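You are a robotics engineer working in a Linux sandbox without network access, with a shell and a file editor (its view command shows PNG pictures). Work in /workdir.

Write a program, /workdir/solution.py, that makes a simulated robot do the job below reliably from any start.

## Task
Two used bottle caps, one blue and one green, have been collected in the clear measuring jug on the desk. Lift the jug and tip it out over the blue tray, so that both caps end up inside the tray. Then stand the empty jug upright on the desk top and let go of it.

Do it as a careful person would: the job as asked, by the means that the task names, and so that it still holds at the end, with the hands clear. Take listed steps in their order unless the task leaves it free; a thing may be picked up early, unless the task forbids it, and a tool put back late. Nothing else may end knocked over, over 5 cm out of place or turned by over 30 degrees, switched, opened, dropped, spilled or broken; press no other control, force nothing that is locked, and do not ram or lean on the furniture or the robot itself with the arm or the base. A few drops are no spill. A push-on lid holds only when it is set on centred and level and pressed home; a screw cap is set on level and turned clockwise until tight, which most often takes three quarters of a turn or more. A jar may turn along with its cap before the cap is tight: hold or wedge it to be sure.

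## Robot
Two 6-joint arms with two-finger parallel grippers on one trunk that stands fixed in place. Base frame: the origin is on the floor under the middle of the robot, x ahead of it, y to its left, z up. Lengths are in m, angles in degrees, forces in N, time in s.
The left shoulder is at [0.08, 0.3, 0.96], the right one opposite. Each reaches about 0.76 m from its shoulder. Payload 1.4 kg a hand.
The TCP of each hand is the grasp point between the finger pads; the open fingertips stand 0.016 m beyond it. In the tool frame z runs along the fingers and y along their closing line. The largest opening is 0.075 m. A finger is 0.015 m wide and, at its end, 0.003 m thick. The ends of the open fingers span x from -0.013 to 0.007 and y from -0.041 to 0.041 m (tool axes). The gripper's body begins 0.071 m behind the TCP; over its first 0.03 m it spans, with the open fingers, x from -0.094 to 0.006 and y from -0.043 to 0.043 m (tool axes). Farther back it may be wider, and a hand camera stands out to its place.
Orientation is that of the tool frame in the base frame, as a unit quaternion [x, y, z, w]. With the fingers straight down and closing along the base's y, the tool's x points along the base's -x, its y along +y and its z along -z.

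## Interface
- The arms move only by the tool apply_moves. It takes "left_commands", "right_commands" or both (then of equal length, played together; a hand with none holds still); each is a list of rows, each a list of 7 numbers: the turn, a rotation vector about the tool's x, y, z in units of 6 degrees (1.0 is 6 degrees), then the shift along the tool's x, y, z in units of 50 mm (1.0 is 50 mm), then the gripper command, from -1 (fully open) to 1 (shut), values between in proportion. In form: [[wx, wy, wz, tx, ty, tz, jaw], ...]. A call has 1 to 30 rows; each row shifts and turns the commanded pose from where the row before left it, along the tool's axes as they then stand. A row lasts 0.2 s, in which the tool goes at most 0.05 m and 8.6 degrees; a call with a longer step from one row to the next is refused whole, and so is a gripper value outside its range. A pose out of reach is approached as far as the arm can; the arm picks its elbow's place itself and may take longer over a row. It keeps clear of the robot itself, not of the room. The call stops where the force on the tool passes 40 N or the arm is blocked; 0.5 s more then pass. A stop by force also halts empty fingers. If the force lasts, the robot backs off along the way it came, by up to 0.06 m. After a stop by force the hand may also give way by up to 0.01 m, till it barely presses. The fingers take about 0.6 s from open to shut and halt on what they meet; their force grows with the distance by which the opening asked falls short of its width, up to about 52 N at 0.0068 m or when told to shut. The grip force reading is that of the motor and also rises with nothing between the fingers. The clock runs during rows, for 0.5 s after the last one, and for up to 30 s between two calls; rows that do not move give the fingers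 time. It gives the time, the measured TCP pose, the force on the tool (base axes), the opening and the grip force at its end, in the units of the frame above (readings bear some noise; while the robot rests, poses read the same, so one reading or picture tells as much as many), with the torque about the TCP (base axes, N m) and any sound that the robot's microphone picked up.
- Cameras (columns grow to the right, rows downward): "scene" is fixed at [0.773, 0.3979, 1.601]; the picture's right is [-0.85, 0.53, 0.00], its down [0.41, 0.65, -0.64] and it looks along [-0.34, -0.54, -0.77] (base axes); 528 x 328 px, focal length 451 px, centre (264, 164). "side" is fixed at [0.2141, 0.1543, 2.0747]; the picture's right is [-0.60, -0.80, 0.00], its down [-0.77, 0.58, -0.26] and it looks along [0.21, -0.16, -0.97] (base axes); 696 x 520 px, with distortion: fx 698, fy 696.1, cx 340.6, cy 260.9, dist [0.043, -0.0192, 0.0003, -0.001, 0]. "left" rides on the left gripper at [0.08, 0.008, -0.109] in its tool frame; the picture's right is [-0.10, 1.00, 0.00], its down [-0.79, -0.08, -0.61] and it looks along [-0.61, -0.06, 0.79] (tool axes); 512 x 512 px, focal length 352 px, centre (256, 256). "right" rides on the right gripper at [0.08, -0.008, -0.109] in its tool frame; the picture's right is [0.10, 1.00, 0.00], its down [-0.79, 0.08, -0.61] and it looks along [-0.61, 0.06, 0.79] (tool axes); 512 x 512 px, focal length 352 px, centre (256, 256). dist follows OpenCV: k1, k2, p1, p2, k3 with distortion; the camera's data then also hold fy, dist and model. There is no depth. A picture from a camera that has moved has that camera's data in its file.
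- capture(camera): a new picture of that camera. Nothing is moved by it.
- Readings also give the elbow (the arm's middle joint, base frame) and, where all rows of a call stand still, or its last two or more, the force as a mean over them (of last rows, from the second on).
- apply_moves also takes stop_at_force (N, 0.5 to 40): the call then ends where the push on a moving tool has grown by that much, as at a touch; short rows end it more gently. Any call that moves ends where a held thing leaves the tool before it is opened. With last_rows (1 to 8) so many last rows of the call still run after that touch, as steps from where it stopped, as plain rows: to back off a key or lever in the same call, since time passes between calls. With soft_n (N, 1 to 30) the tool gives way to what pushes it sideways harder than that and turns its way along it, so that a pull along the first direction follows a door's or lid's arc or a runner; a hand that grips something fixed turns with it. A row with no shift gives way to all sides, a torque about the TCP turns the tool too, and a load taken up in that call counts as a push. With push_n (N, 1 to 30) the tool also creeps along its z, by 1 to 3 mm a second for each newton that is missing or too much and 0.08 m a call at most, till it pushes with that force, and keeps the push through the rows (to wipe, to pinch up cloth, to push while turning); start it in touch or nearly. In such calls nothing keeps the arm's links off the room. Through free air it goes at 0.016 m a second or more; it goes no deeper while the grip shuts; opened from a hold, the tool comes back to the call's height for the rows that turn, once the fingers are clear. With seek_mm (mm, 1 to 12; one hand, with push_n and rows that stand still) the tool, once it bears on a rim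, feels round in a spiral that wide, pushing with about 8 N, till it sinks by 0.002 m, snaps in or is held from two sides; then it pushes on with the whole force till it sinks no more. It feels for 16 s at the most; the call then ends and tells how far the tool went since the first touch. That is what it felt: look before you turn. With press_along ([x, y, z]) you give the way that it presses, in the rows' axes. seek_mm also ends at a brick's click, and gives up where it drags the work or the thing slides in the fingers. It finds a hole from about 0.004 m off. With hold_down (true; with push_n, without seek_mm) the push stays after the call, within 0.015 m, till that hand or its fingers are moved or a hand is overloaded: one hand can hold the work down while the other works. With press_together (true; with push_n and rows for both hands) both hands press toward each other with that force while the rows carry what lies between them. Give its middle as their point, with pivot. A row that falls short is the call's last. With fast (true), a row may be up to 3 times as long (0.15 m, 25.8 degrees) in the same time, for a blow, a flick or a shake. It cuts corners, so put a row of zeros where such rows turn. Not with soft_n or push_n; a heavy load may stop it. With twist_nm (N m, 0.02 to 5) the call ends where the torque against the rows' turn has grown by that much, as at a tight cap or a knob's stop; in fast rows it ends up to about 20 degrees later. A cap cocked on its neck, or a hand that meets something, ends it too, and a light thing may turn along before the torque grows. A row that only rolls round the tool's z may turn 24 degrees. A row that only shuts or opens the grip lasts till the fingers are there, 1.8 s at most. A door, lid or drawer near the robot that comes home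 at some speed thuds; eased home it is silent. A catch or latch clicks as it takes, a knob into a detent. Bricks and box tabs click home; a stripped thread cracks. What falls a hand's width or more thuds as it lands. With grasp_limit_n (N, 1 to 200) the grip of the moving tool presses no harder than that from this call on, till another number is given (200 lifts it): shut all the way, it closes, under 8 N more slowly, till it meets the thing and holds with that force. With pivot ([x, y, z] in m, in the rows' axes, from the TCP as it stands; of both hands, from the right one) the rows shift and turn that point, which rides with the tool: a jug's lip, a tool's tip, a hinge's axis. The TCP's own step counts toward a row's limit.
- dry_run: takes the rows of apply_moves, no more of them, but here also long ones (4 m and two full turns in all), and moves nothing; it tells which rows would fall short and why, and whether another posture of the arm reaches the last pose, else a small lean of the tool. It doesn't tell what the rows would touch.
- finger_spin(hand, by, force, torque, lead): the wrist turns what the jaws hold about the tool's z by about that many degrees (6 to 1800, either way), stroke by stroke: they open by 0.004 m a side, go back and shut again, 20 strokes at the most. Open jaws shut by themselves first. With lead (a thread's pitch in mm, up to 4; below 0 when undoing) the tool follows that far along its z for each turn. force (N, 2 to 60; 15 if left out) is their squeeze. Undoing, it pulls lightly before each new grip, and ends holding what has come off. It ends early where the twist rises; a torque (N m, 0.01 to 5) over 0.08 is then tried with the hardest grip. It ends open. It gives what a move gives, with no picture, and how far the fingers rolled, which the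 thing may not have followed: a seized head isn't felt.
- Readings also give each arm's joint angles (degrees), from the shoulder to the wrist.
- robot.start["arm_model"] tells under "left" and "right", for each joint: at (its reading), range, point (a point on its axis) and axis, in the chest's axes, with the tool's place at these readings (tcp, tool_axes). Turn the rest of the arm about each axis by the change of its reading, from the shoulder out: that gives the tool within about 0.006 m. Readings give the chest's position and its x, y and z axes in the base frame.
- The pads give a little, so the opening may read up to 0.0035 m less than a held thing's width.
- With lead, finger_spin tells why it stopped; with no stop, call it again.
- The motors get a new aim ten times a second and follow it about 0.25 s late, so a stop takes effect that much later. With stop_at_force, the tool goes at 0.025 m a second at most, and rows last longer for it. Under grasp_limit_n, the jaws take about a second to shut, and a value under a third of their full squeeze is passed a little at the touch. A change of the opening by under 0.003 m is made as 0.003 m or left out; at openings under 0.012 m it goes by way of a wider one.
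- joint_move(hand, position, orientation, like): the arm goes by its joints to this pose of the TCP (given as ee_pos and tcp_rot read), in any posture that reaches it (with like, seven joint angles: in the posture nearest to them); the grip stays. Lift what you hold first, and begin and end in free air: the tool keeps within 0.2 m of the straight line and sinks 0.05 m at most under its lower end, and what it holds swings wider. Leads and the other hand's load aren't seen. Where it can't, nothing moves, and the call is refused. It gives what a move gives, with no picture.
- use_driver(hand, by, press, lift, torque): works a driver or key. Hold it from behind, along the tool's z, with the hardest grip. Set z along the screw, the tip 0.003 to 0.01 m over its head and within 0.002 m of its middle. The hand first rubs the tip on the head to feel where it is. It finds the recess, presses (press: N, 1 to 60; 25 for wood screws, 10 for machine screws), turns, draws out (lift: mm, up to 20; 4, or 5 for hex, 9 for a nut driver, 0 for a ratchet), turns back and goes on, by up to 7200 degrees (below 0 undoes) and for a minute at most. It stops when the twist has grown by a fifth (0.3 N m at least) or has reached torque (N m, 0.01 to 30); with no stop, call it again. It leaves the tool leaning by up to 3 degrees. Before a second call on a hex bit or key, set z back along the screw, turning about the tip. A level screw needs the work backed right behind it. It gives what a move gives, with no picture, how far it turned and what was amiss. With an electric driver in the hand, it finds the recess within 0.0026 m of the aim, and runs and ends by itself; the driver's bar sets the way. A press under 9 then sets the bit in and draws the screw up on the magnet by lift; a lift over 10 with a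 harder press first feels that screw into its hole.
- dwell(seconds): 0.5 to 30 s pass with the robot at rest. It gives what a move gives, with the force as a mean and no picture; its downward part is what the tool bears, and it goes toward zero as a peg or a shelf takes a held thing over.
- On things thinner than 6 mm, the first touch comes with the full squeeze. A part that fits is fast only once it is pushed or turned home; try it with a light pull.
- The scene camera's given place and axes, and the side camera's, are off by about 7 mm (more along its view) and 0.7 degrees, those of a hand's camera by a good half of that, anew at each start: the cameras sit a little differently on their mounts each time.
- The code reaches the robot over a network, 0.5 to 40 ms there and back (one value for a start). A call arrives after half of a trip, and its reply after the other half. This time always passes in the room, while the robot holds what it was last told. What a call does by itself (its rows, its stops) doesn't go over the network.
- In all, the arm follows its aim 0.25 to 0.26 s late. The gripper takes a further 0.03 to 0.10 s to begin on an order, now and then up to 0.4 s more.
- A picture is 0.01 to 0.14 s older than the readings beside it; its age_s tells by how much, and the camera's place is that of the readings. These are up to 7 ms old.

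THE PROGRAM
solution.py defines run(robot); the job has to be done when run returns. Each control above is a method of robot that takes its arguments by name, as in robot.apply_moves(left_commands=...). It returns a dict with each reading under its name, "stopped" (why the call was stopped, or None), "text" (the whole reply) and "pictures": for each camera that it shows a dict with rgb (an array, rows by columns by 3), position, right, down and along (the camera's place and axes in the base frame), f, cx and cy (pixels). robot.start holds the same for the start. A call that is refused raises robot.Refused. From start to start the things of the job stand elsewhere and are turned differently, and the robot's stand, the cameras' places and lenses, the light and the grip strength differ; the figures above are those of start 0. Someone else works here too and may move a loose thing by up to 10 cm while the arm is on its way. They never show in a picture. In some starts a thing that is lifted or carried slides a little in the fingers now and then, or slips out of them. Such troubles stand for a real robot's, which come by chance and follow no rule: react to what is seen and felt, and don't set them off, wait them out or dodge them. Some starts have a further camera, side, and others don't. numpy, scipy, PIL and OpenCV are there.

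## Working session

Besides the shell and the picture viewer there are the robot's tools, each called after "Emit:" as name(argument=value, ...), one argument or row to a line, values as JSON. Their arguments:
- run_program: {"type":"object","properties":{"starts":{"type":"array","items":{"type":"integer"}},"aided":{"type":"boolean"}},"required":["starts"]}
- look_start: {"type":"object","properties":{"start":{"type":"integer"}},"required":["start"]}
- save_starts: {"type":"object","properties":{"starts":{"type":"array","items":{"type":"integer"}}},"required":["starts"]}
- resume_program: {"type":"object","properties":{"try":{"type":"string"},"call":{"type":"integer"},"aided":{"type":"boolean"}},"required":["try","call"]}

Start 0 reads:
t: 0.0
left_ee_pos: [0.3977, 0.3026, 0.885]
left_tcp_rot: [0.0, 1.0, 0.002, 0.002]
left_wrist_force: [0.5, 0.5, -0.5]
left_wrist_torque: [0.0, 0.03, -0.02]
left_grip_width: 0.075
left_gripper_force: 0.1
left_joint angles: [-0.3, 26.7, 0.0, 93.2, 59.9, 90.3, -0.3]
left_elbow: [0.1991, 0.3008, 1.1961]
right_ee_pos: [0.3977, -0.2994, 0.8844]
right_tcp_rot: [-0.005, 1.0, -0.003, 0.001]
right_wrist_force: [0.1, 0.5, -0.7]
right_wrist_torque: [-0.03, 0.02, 0.01]
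right_grip_width: 0.075
right_gripper_force: 0.0
right_joint angles: [0.3, 26.8, 0.0, 93.3, 59.8, 90.4, -0.3]
right_elbow: [0.1989, -0.2989, 1.196]
chest position: [-0.0001, -0.0002, 0.9601]
chest axes: [[1.0, 0.0, 0.0], [0.0, 1.0, 0.0], [0.0, 0.0, 1.0]]
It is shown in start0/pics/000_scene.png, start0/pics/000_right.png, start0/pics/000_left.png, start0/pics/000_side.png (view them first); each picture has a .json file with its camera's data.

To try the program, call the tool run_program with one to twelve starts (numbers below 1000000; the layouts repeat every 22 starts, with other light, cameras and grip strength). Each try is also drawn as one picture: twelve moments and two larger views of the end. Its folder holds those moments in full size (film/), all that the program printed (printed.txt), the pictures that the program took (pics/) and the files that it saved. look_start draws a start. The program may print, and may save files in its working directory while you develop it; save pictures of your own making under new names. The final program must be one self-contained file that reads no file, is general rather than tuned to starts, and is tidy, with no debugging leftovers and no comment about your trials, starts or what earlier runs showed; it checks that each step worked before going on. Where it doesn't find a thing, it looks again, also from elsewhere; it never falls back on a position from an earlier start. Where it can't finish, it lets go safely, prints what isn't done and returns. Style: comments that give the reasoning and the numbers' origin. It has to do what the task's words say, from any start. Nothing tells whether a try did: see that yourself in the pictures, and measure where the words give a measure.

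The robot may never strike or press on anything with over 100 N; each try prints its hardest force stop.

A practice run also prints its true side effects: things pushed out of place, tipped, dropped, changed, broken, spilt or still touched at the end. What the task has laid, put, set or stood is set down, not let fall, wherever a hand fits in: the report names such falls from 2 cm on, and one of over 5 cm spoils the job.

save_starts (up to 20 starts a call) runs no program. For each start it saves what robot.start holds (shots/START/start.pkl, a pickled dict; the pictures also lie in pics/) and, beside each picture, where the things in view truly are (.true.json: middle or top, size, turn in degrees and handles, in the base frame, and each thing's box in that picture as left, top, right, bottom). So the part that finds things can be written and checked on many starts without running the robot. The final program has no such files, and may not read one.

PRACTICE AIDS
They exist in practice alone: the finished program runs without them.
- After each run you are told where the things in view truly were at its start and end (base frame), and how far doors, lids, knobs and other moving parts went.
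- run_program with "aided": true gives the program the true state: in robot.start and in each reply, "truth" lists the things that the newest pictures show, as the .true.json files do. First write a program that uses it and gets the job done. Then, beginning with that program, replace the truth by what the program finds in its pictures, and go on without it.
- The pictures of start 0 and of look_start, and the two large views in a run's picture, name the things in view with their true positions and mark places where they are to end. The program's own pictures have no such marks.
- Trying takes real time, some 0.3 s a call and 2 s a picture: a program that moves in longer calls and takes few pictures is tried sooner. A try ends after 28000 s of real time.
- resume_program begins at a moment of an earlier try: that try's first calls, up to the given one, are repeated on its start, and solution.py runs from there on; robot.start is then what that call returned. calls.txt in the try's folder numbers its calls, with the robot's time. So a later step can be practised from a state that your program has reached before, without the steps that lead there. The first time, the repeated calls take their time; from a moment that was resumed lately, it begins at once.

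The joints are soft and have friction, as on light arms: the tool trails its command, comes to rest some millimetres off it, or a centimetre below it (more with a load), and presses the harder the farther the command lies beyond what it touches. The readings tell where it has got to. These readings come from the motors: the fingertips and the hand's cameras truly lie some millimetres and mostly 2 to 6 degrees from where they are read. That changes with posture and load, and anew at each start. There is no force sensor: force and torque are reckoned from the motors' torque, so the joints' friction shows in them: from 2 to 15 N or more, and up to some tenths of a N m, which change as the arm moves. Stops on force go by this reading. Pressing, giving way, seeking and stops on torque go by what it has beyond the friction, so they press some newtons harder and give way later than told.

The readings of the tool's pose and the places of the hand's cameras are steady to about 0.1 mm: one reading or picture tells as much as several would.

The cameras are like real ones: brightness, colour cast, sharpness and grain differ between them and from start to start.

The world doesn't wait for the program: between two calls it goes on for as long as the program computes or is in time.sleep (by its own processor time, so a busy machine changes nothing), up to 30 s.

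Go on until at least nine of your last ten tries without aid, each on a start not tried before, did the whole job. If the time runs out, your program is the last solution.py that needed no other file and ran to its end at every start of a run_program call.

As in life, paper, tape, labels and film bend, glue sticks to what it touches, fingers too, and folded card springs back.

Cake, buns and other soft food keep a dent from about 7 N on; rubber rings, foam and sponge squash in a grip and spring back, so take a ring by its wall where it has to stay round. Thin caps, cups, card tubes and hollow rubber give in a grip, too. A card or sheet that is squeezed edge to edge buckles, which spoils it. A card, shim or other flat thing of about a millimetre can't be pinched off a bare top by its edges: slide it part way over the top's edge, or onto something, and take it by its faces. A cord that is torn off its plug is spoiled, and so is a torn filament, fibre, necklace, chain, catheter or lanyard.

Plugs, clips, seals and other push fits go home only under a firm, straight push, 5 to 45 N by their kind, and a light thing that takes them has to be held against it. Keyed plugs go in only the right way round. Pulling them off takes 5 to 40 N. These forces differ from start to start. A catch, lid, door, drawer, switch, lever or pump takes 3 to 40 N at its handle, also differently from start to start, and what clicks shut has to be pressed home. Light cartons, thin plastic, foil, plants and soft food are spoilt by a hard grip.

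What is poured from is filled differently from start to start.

```bash
cd /workdir; ls -laR . | head -60; cat start0/pics/*.json; nproc; python3 -V
```

```text
.:
total 16
drwxr-xr-x  4 agent agent 4096 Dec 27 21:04 .
drwxr-xr-x 22 root  root  4096 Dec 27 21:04 ..
drwxr-xr-x  2 agent agent 4096 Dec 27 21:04 pics
drwxr-xr-x  3 agent agent 4096 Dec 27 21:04 start0

./pics:
total 8
drwxr-xr-x 2 agent agent 4096 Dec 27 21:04 .
drwxr-xr-x 4 agent agent 4096 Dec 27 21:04 ..

./start0:
total 12
drwxr-xr-x 3 agent agent 4096 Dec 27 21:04 .
drwxr-xr-x 4 agent agent 4096 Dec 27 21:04 ..
drwxr-xr-x 2 agent agent 4096 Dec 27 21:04 pics

./start0/pics:
total 1288
drwxr-xr-x 2 agent agent   4096 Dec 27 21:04 .
drwxr-xr-x 3 agent agent   4096 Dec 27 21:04 ..
-rw-r--r-- 1 agent agent    194 Jan  1  1970 000_left.json
-rw-r--r-- 1 agent agent 332745 Jan  1  1970 000_left.png
-rw-r--r-- 1 agent agent    197 Jan  1  1970 000_right.json
-rw-r--r-- 1 agent agent 260957 Jan  1  1970 000_right.png
-rw-r--r-- 1 agent agent    195 Jan  1  1970 000_scene.json
-rw-r--r-- 1 agent agent 254516 Jan  1  1970 000_scene.png
-rw-r--r-- 1 agent agent    275 Jan  1  1970 000_side.json
-rw-r--r-- 1 agent agent 435394 Jan  1  1970 000_side.png
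{"position": [0.318, 0.3105, 0.9951], "right": [0.0972, 0.9953, 0.0057], "down": [0.786, -0.0804, 0.613], "along": [0.6105, -0.0551, -0.79], "f": 352.1, "cx": 256.0, "cy": 256.0, "age_s": 0.103}{"position": [0.3172, -0.3072, 0.9926], "right": [-0.1092, 0.994, -0.0066], "down": [0.785, 0.0903, 0.6129], "along": [0.6097, 0.0617, -0.7902], "f": 352.1, "cx": 256.0, "cy": 256.0, "age_s": 0.09}{"position": [0.773, 0.3979, 1.601], "right": [-0.8462, 0.5328, 0.0], "down": [0.4107, 0.6522, -0.6372], "along": [-0.3395, -0.5392, -0.7707], "f": 450.6, "cx": 264.0, "cy": 164.0, "age_s": 0.08}{"position": [0.2141, 0.1543, 2.0747], "right": [-0.6046, -0.7965, 0.0], "down": [-0.7689, 0.5836, -0.2611], "along": [0.208, -0.1579, -0.9653], "f": 698.0, "cx": 340.6, "cy": 260.9, "fy": 696.1, "dist": [0.043, -0.0192, 0.0003, -0.001, 0], "model": "radial", "age_s": 0.099}2
Python 3.13.15
```

View /workdir/start0/pics/000_scene.png

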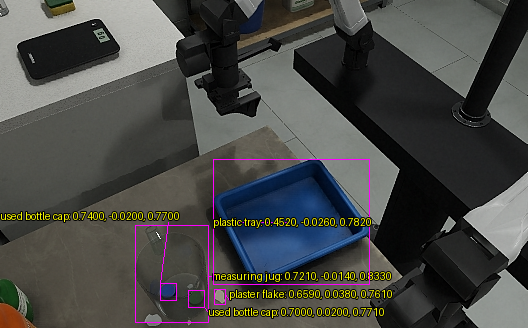

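View /workdir/start0/pics/000_side.png

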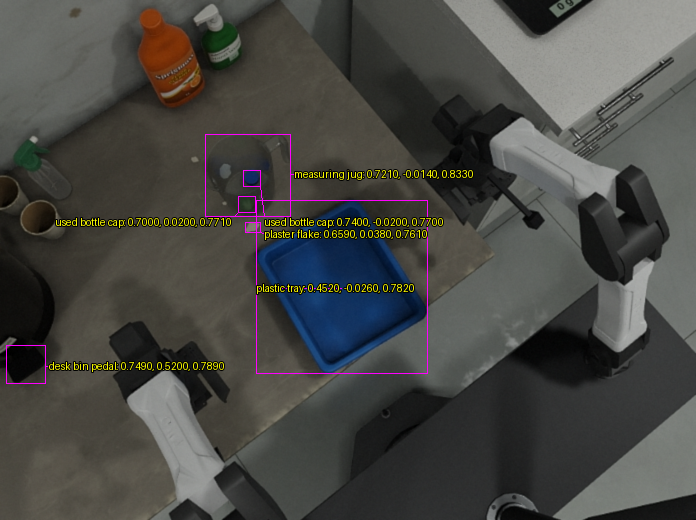

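View /workdir/start0/pics/000_left.png

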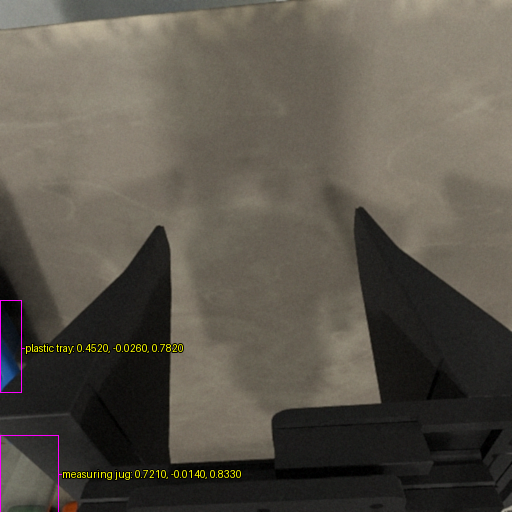

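View /workdir/start0/pics/000_right.png

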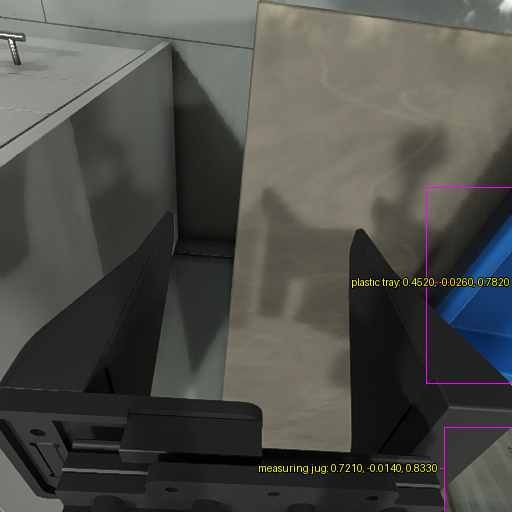

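Emit:
save_starts(
  starts=[0,1,2,3,4,5,6,7,8,9,10,11,12,13,14,15,16,17,18,19],
)

```text
shots/0: start.pkl, pics/000_scene.true.json, pics/000_right.true.json, pics/000_left.true.json, pics/000_side.true.json
shots/1: start.pkl, pics/000_scene.true.json, pics/000_right.true.json, pics/000_left.true.json, pics/000_side.true.json
shots/2: start.pkl, pics/000_scene.true.json, pics/000_right.true.json, pics/000_left.true.json, pics/000_side.true.json
shots/3: start.pkl, pics/000_scene.true.json, pics/000_right.true.json, pics/000_left.true.json, pics/000_side.true.json
shots/4: start.pkl, pics/000_scene.true.json, pics/000_right.true.json, pics/000_left.true.json, pics/000_side.true.json
shots/5: start.pkl, pics/000_scene.true.json, pics/000_right.true.json, pics/000_left.true.json, pics/000_side.true.json
shots/6: start.pkl, pics/000_scene.true.json, pics/000_right.true.json, pics/000_left.true.json, pics/000_side.true.json
shots/7: start.pkl, pics/000_scene.true.json, pics/000_right.true.json, pics/000_left.true.json, pics/000_side.true.json
shots/8: start.pkl, pics/000_scene.true.json, pics/000_right.true.json, pics/000_left.true.json, pics/000_side.true.json
shots/9: start.pkl, pics/000_scene.true.json, pics/000_right.true.json, pics/000_left.true.json, pics/000_side.true.json
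shots/10: start.pkl, pics/000_scene.true.json, pics/000_right.true.json, pics/000_left.true.json, pics/000_side.true.json
shots/11: start.pkl, pics/000_scene.true.json, pics/000_right.true.json, pics/000_left.true.json, pics/000_side.true.json
shots/12: start.pkl, pics/000_scene.true.json, pics/000_right.true.json, pics/000_left.true.json, pics/000_side.true.json
shots/13: start.pkl, pics/000_scene.true.json, pics/000_right.true.json, pics/000_left.true.json, pics/000_side.true.json
shots/14: start.pkl, pics/000_scene.true.json, pics/000_right.true.json, pics/000_left.true.json, pics/000_side.true.json
shots/15: start.pkl, pics/000_scene.true.json, pics/000_right.true.json, pics/000_left.true.json, pics/000_side.true.json
shots/16: start.pkl, pics/000_scene.true.json, pics/000_right.true.json, pics/000_left.true.json, pics/000_side.true.json
shots/17: start.pkl, pics/000_scene.true.json, pics/000_right.true.json, pics/000_left.true.json, pics/000_side.true.json
shots/18: start.pkl, pics/000_scene.true.json, pics/000_right.true.json, pics/000_left.true.json, pics/000_side.true.json
shots/19: start.pkl, pics/000_scene.true.json, pics/000_right.true.json, pics/000_left.true.json, pics/000_side.true.json
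```

```bash
cd /workdir; ls -R shots | head -40; cat shots/0/*.true.json shots/0/pics/*.true.json
```

```text
shots:
0
1
10
11
12
13
14
15
16
17
18
19
2
3
4
5
6
7
8
9

shots/0:
pics
start.pkl

shots/0/pics:
000_left.json
000_left.png
000_left.true.json
000_right.json
000_right.png
000_right.true.json
000_scene.json
000_scene.png
000_scene.true.json
000_side.json
000_side.png
000_side.true.json

{"time_s": 0.0, "things": [{"name": "measuring jug", "centre": [0.721, -0.014, 0.833], "size": [0.173, 0.12, 0.145], "yaw": -90.0, "tilt": 1, "foot_top_z": [0.76, 0.906], "handles": [[0.721, -0.095, 0.84]], "box": [0, 435, 58, 512]}, {"name": "plastic tray", "centre": [0.452, -0.026, 0.782], "size": [0.27, 0.228, 0.045], "yaw": -7.0, "tilt": 0, "foot_top_z": [0.76, 0.805], "box": [0, 300, 21, 392]}, {"name": "used bottle cap", "centre": [0.74, -0.02, 0.77], "size": [0.031, 0.03, 0.012], "yaw": -90.0, "tilt": 1, "foot_top_z": [0.764, 0.777]}, {"name": "used bottle cap", "centre": [0.7, 0.02, 0.771], "size": [0.031, 0.03, 0.012], "yaw": -90.0, "tilt": 1, "foot_top_z": [0.764, 0.777]}, {"name": "plaster flake", "centre": [0.659, 0.038, 0.761], "size": [0.03, 0.021, 0.002], "yaw": -90.0, "tilt": 0, "foot_top_z": [0.76, 0.762]}, {"name": "desk bin pedal", "centre": [0.749, 0.52, 0.789], "handles": [[0.675, 0.52, 0.798]], "moves": "turns", "axis": [0.0, -1.0, 0.0], "pivot": [0.805, 0.52, 0.79], "now": -0.0, "shut_open": [0.0, 10.0]}]}{"time_s": 0.0, "things": [{"name": "measuring jug", "centre": [0.721, -0.014, 0.833], "size": [0.173, 0.12, 0.145], "yaw": -90.0, "tilt": 1, "foot_top_z": [0.76, 0.906], "handles": [[0.721, -0.095, 0.84]], "box": [444, 427, 512, 512]}, {"name": "plastic tray", "centre": [0.452, -0.026, 0.782], "size": [0.27, 0.228, 0.045], "yaw": -7.0, "tilt": 0, "foot_top_z":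 [0.76, 0.805], "box": [426, 187, 512, 383]}, {"name": "used bottle cap", "centre": [0.74, -0.02, 0.77], "size": [0.031, 0.03, 0.012], "yaw": -90.0, "tilt": 1, "foot_top_z": [0.764, 0.777]}, {"name": "used bottle cap", "centre": [0.7, 0.02, 0.771], "size": [0.031, 0.03, 0.012], "yaw": -90.0, "tilt": 1, "foot_top_z": [0.764, 0.777]}, {"name": "plaster flake", "centre": [0.659, 0.038, 0.761], "size": [0.03, 0.021, 0.002], "yaw": -90.0, "tilt": 0, "foot_top_z": [0.76, 0.762]}, {"name": "desk bin pedal", "centre": [0.749, 0.52, 0.789], "handles": [[0.675, 0.52, 0.798]], "moves": "turns", "axis": [0.0, -1.0, 0.0], "pivot": [0.805, 0.52, 0.79], "now": -0.0, "shut_open": [0.0, 10.0]}]}{"time_s": 0.0, "things": [{"name": "measuring jug", "centre": [0.721, -0.014, 0.833], "size": [0.173, 0.12, 0.145], "yaw": -90.0, "tilt": 1, "foot_top_z": [0.76, 0.906], "handles": [[0.721, -0.095, 0.84]], "box": [135, 225, 208, 322]}, {"name": "plastic tray", "centre": [0.452, -0.026, 0.782], "size": [0.27, 0.228, 0.045], "yaw": -7.0, "tilt": 0, "foot_top_z": [0.76, 0.805], "box": [213, 159, 369, 284]}, {"name": "used bottle cap", "centre": [0.74, -0.02, 0.77], "size": [0.031, 0.03, 0.012], "yaw": -90.0, "tilt": 1, "foot_top_z": [0.764, 0.777], "box": [160, 283, 176, 300]}, {"name": "used bottle cap", "centre": [0.7, 0.02, 0.771], "size": [0.031, 0.03, 0.012], "yaw": -90.0, "tilt": 1, "foot_top_z": [0.764, 0.777], "box": [188, 290, 204, 307]}, {"name": "plaster flake", "centre": [0.659, 0.038, 0.761], "size": [0.03, 0.021, 0.002], "yaw": -90.0, "tilt": 0, "foot_top_z": [0.76, 0.762], "box": [214, 289, 225, 304]}, {"name": "desk bin pedal", "centre": [0.749, 0.52, 0.789], "handles": [[0.675, 0.52, 0.798]], "moves": "turns", "axis": [0.0, -1.0, 0.0], "pivot": [0.805, 0.52, 0.79], "now": -0.0, "shut_open":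 [0.0, 10.0]}]}{"time_s": 0.0, "things": [{"name": "measuring jug", "centre": [0.721, -0.014, 0.833], "size": [0.173, 0.12, 0.145], "yaw": -90.0, "tilt": 1, "foot_top_z": [0.76, 0.906], "handles": [[0.721, -0.095, 0.84]], "box": [205, 134, 290, 216]}, {"name": "plastic tray", "centre": [0.452, -0.026, 0.782], "size": [0.27, 0.228, 0.045], "yaw": -7.0, "tilt": 0, "foot_top_z": [0.76, 0.805], "box": [256, 200, 427, 373]}, {"name": "used bottle cap", "centre": [0.74, -0.02, 0.77], "size": [0.031, 0.03, 0.012], "yaw": -90.0, "tilt": 1, "foot_top_z": [0.764, 0.777], "box": [243, 170, 260, 186]}, {"name": "used bottle cap", "centre": [0.7, 0.02, 0.771], "size": [0.031, 0.03, 0.012], "yaw": -90.0, "tilt": 1, "foot_top_z": [0.764, 0.777], "box": [238, 196, 255, 212]}, {"name": "plaster flake", "centre": [0.659, 0.038, 0.761], "size": [0.03, 0.021, 0.002], "yaw": -90.0, "tilt": 0, "foot_top_z": [0.76, 0.762], "box": [245, 222, 260, 232]}, {"name": "desk bin pedal", "centre": [0.749, 0.52, 0.789], "handles": [[0.675, 0.52, 0.798]], "moves": "turns", "axis": [0.0, -1.0, 0.0], "pivot": [0.805, 0.52, 0.79], "now": -0.0, "shut_open": [0.0, 10.0], "box": [6, 345, 45, 383]}]}cat: 'shots/0/*.true.json': No such file or directory
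```

Emit:
save_starts(
  starts=[20,21,22,23,24,25,26,27,28,29,30,31,32,33,34,35,36,37,38,39],
)

```text
shots/20: start.pkl, pics/000_scene.true.json, pics/000_right.true.json, pics/000_left.true.json, pics/000_side.true.json
shots/21: start.pkl, pics/000_scene.true.json, pics/000_right.true.json, pics/000_left.true.json, pics/000_side.true.json
shots/22: start.pkl, pics/000_scene.true.json, pics/000_right.true.json, pics/000_left.true.json, pics/000_side.true.json
shots/23: start.pkl, pics/000_scene.true.json, pics/000_right.true.json, pics/000_left.true.json, pics/000_side.true.json
shots/24: start.pkl, pics/000_scene.true.json, pics/000_right.true.json, pics/000_left.true.json, pics/000_side.true.json
shots/25: start.pkl, pics/000_scene.true.json, pics/000_right.true.json, pics/000_left.true.json, pics/000_side.true.json
shots/26: start.pkl, pics/000_scene.true.json, pics/000_right.true.json, pics/000_left.true.json, pics/000_side.true.json
shots/27: start.pkl, pics/000_scene.true.json, pics/000_right.true.json, pics/000_left.true.json, pics/000_side.true.json
shots/28: start.pkl, pics/000_scene.true.json, pics/000_right.true.json, pics/000_left.true.json, pics/000_side.true.json
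shots/29: start.pkl, pics/000_scene.true.json, pics/000_right.true.json, pics/000_left.true.json, pics/000_side.true.json
shots/30: start.pkl, pics/000_scene.true.json, pics/000_right.true.json, pics/000_left.true.json, pics/000_side.true.json
shots/31: start.pkl, pics/000_scene.true.json, pics/000_right.true.json, pics/000_left.true.json, pics/000_side.true.json
shots/32: start.pkl, pics/000_scene.true.json, pics/000_right.true.json, pics/000_left.true.json, pics/000_side.true.json
shots/33: start.pkl, pics/000_scene.true.json, pics/000_right.true.json, pics/000_left.true.json, pics/000_side.true.json
shots/34: start.pkl, pics/000_scene.true.json, pics/000_right.true.json, pics/000_left.true.json, pics/000_side.true.json
shots/35: start.pkl, pics/000_scene.true.json, pics/000_right.true.json, pics/000_left.true.json, pics/000_side.true.json
shots/36: start.pkl, pics/000_scene.true.json, pics/000_right.true.json, pics/000_left.true.json, pics/000_side.true.json
shots/37: start.pkl, pics/000_scene.true.json, pics/000_right.true.json, pics/000_left.true.json, pics/000_side.true.json
shots/38: start.pkl, pics/000_scene.true.json, pics/000_right.true.json, pics/000_left.true.json, pics/000_side.true.json
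shots/39: start.pkl, pics/000_scene.true.json, pics/000_right.true.json, pics/000_left.true.json, pics/000_side.true.json
```

```bash
cd /workdir; cat > lst.py <<'E'
import json,glob,pickle,sys,os
for s in sorted(int(x) for x in os.listdir('shots')):
    T={}
    for f in glob.glob(f'shots/{s}/pics/*.true.json'):
        for t in json.load(open(f))['things']:
            T[(t['name'],tuple(t['centre']))]=t
    st=pickle.load(open(f'shots/{s}/start.pkl','rb'))
    print('==',s,list(st['pictures']),st['left_ee_pos'],st['right_ee_pos'],st['chest position'])
    for k,t in T.items():
        print('   ',t['name'],t['centre'],t.get('size'),t.get('yaw'),t.get('tilt'),t.get('foot_top_z'),t.get('handles'))
E
python3 lst.py | head -170; python3 -c "
import pickle
st=pickle.load(open('shots/0/start.pkl','rb'))
for k,v in st.items():
    if k!='pictures': print(k,v)
for k,v in st['pictures'].items(): print(k,{a:b for a,b in v.items() if a!='rgb'})
"
```

```text
== 0 ['scene', 'right', 'left', 'side'] [0.3977, 0.3026, 0.885] [0.3977, -0.2994, 0.8844] [-0.0001, -0.0002, 0.9601]
    measuring jug [0.721, -0.014, 0.833] [0.173, 0.12, 0.145] -90.0 1 [0.76, 0.906] [[0.721, -0.095, 0.84]]
    plastic tray [0.452, -0.026, 0.782] [0.27, 0.228, 0.045] -7.0 0 [0.76, 0.805] None
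    used bottle cap [0.74, -0.02, 0.77] [0.031, 0.03, 0.012] -90.0 1 [0.764, 0.777] None
    used bottle cap [0.7, 0.02, 0.771] [0.031, 0.03, 0.012] -90.0 1 [0.764, 0.777] None
    plaster flake [0.659, 0.038, 0.761] [0.03, 0.021, 0.002] -90.0 0 [0.76, 0.762] None
    desk bin pedal [0.749, 0.52, 0.789] None None None None [[0.675, 0.52, 0.798]]
stopped None
text t: 0.0
left_ee_pos: [0.3977, 0.3026, 0.885]
left_tcp_rot: [0.0, 1.0, 0.002, 0.002]
left_wrist_force: [0.5, 0.5, -0.5]
left_wrist_torque: [0.0, 0.03, -0.02]
left_grip_width: 0.075
left_gripper_force: 0.1
left_joint angles: [-0.3, 26.7, 0.0, 93.2, 59.9, 90.3, -0.3]
left_elbow: [0.1991, 0.3008, 1.1961]
right_ee_pos: [0.3977, -0.2994, 0.8844]
right_tcp_rot: [-0.005, 1.0, -0.003, 0.001]
right_wrist_force: [0.1, 0.5, -0.7]
right_wrist_torque: [-0.03, 0.02, 0.01]
right_grip_width: 0.075
right_gripper_force: 0.0
right_joint angles: [0.3, 26.8, 0.0, 93.3, 59.8, 90.4, -0.3]
right_elbow: [0.1989, -0.2989, 1.196]
chest position: [-0.0001, -0.0002, 0.9601]
chest axes: [[1.0, 0.0, 0.0], [0.0, 1.0, 0.0], [0.0, 0.0, 1.0]]
t 0.0
left_ee_pos [0.3977, 0.3026, 0.885]
left_tcp_rot [0.0, 1.0, 0.002, 0.002]
left_wrist_force [0.5, 0.5, -0.5]
left_wrist_torque [0.0, 0.03, -0.02]
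left_grip_width 0.075
left_gripper_force 0.1
left_joint angles [-0.3, 26.7, 0.0, 93.2, 59.9, 90.3, -0.3]
left_elbow [0.1991, 0.3008, 1.1961]
right_ee_pos [0.3977, -0.2994, 0.8844]
right_tcp_rot [-0.005, 1.0, -0.003, 0.001]
right_wrist_force [0.1, 0.5, -0.7]
right_wrist_torque [-0.03, 0.02, 0.01]
right_grip_width 0.075
right_gripper_force 0.0
right_joint angles [0.3, 26.8, 0.0, 93.3, 59.8, 90.4, -0.3]
right_elbow [0.1989, -0.2989, 1.196]
chest position [-0.0001, -0.0002, 0.9601]
chest axes [[1.0, 0.0, 0.0], [0.0, 1.0, 0.0], [0.0, 0.0, 1.0]]
arm_model {'left': {'at': [-0.28, 26.72, 0.0, 93.2, 59.92, 90.31, -0.29], 'range': [[-148.0, 173.0], [-88.0, 118.0], [0.0, 0.0], [2.0, 175.0], [-88.0, 88.0], [2.0, 178.0], [-118.0, 118.0]], 'point': [[0.06, 0.3, -0.0409], [0.08, 0.3001, 0.0], [0.08, 0.3001, 0.0], [0.1987, 0.3006, 0.2358], [0.441, 0.3018, 0.1656], [0.4807, 0.302, 0.0917], [0.4413, 0.302, 0.0563]], 'axis': [[0.0, 0.0, -1.0], [-0.0048, 1.0, 0.0], [0.0, 0.0, 0.0], [-0.0048, 1.0, 0.0], [-0.0048, 1.0, 0.0], [1.0, 0.0048, 0.0028], [-0.0027, -0.0054, 1.0]], 'slides': [False, False, False, False, False, False, False], 'tcp': [0.3976, 0.3027, -0.0748], 'tool_axes': [[-1.0, 0.0003, -0.0027], [0.0003, 1.0, 0.0054], [0.0027, 0.0054, -1.0]]}, 'right': {'at': [0.31, 26.81, 0.0, 93.28, 59.77, 90.38, -0.33], 'range': [[-148.0, 173.0], [-88.0, 118.0], [0.0, 0.0], [2.0, 175.0], [-88.0, 88.0], [2.0, 178.0], [-118.0, 118.0]], 'point': [[0.06, -0.3, -0.0409], [0.08, -0.2999, 0.0], [0.08, -0.2999, 0.0], [0.1991, -0.2992, 0.2356], [0.4411, -0.2979, 0.1647], [0.4808, -0.2978, 0.0908], [0.4414, -0.2982, 0.0554]], 'axis': [[0.0, 0.0, 1.0], [-0.0053, 1.0, 0.0], [0.0, 0.0, 0.0], [-0.0053, 1.0, 0.0], [-0.0053, 1.0, 0.0], [-1.0, -0.0053, -0.0024], [0.0025, -0.0066, -1.0]], 'slides': [False, False, False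, False, False, False, False], 'tcp': [0.3977, -0.2995, -0.0757], 'tool_axes': [[-0.9999, -0.0112, -0.0024], [-0.0112, 0.9999, -0.0066], [0.0025, -0.0066, -1.0]]}}
scene {'position': array([0.773 , 0.3979, 1.601 ]), 'right': array([-0.8462,  0.5328,  0.    ]), 'down': array([ 0.4107,  0.6522, -0.6372]), 'along': array([-0.3395, -0.5392, -0.7707]), 'f': 450.6, 'cx': 264.0, 'cy': 164.0, 'age_s': 0.08}
right {'position': array([ 0.3172, -0.3072,  0.9926]), 'right': array([-0.1092,  0.994 , -0.0066]), 'down': array([0.785 , 0.0903, 0.6129]), 'along': array([ 0.6097,  0.0617, -0.7902]), 'f': 352.1, 'cx': 256.0, 'cy': 256.0, 'age_s': 0.09}
left {'position': array([0.318 , 0.3105, 0.9951]), 'right': array([0.0972, 0.9953, 0.0057]), 'down': array([ 0.786 , -0.0804,  0.613 ]), 'along': array([ 0.6105, -0.0551, -0.79  ]), 'f': 352.1, 'cx': 256.0, 'cy': 256.0, 'age_s': 0.103}
side {'position': array([0.2141, 0.1543, 2.0747]), 'right': array([-0.6046, -0.7965,  0.    ]), 'down': array([-0.7689,  0.5836, -0.2611]), 'along': array([ 0.208 , -0.1579, -0.9653]), 'f': 698.0, 'cx': 340.6, 'cy': 260.9, 'fy': 696.1, 'dist': array([ 0.043 , -0.0192,  0.0003, -0.001 ,  0.    ]), 'model': 'radial', 'age_s': 0.099}Traceback (most recent call last):
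  File "/workdir/lst.py", line 6, in <module>
    T[(t['name'],tuple(t['centre']))]=t
                       ~^^^^^^^^^^
KeyError: 'centre'
```

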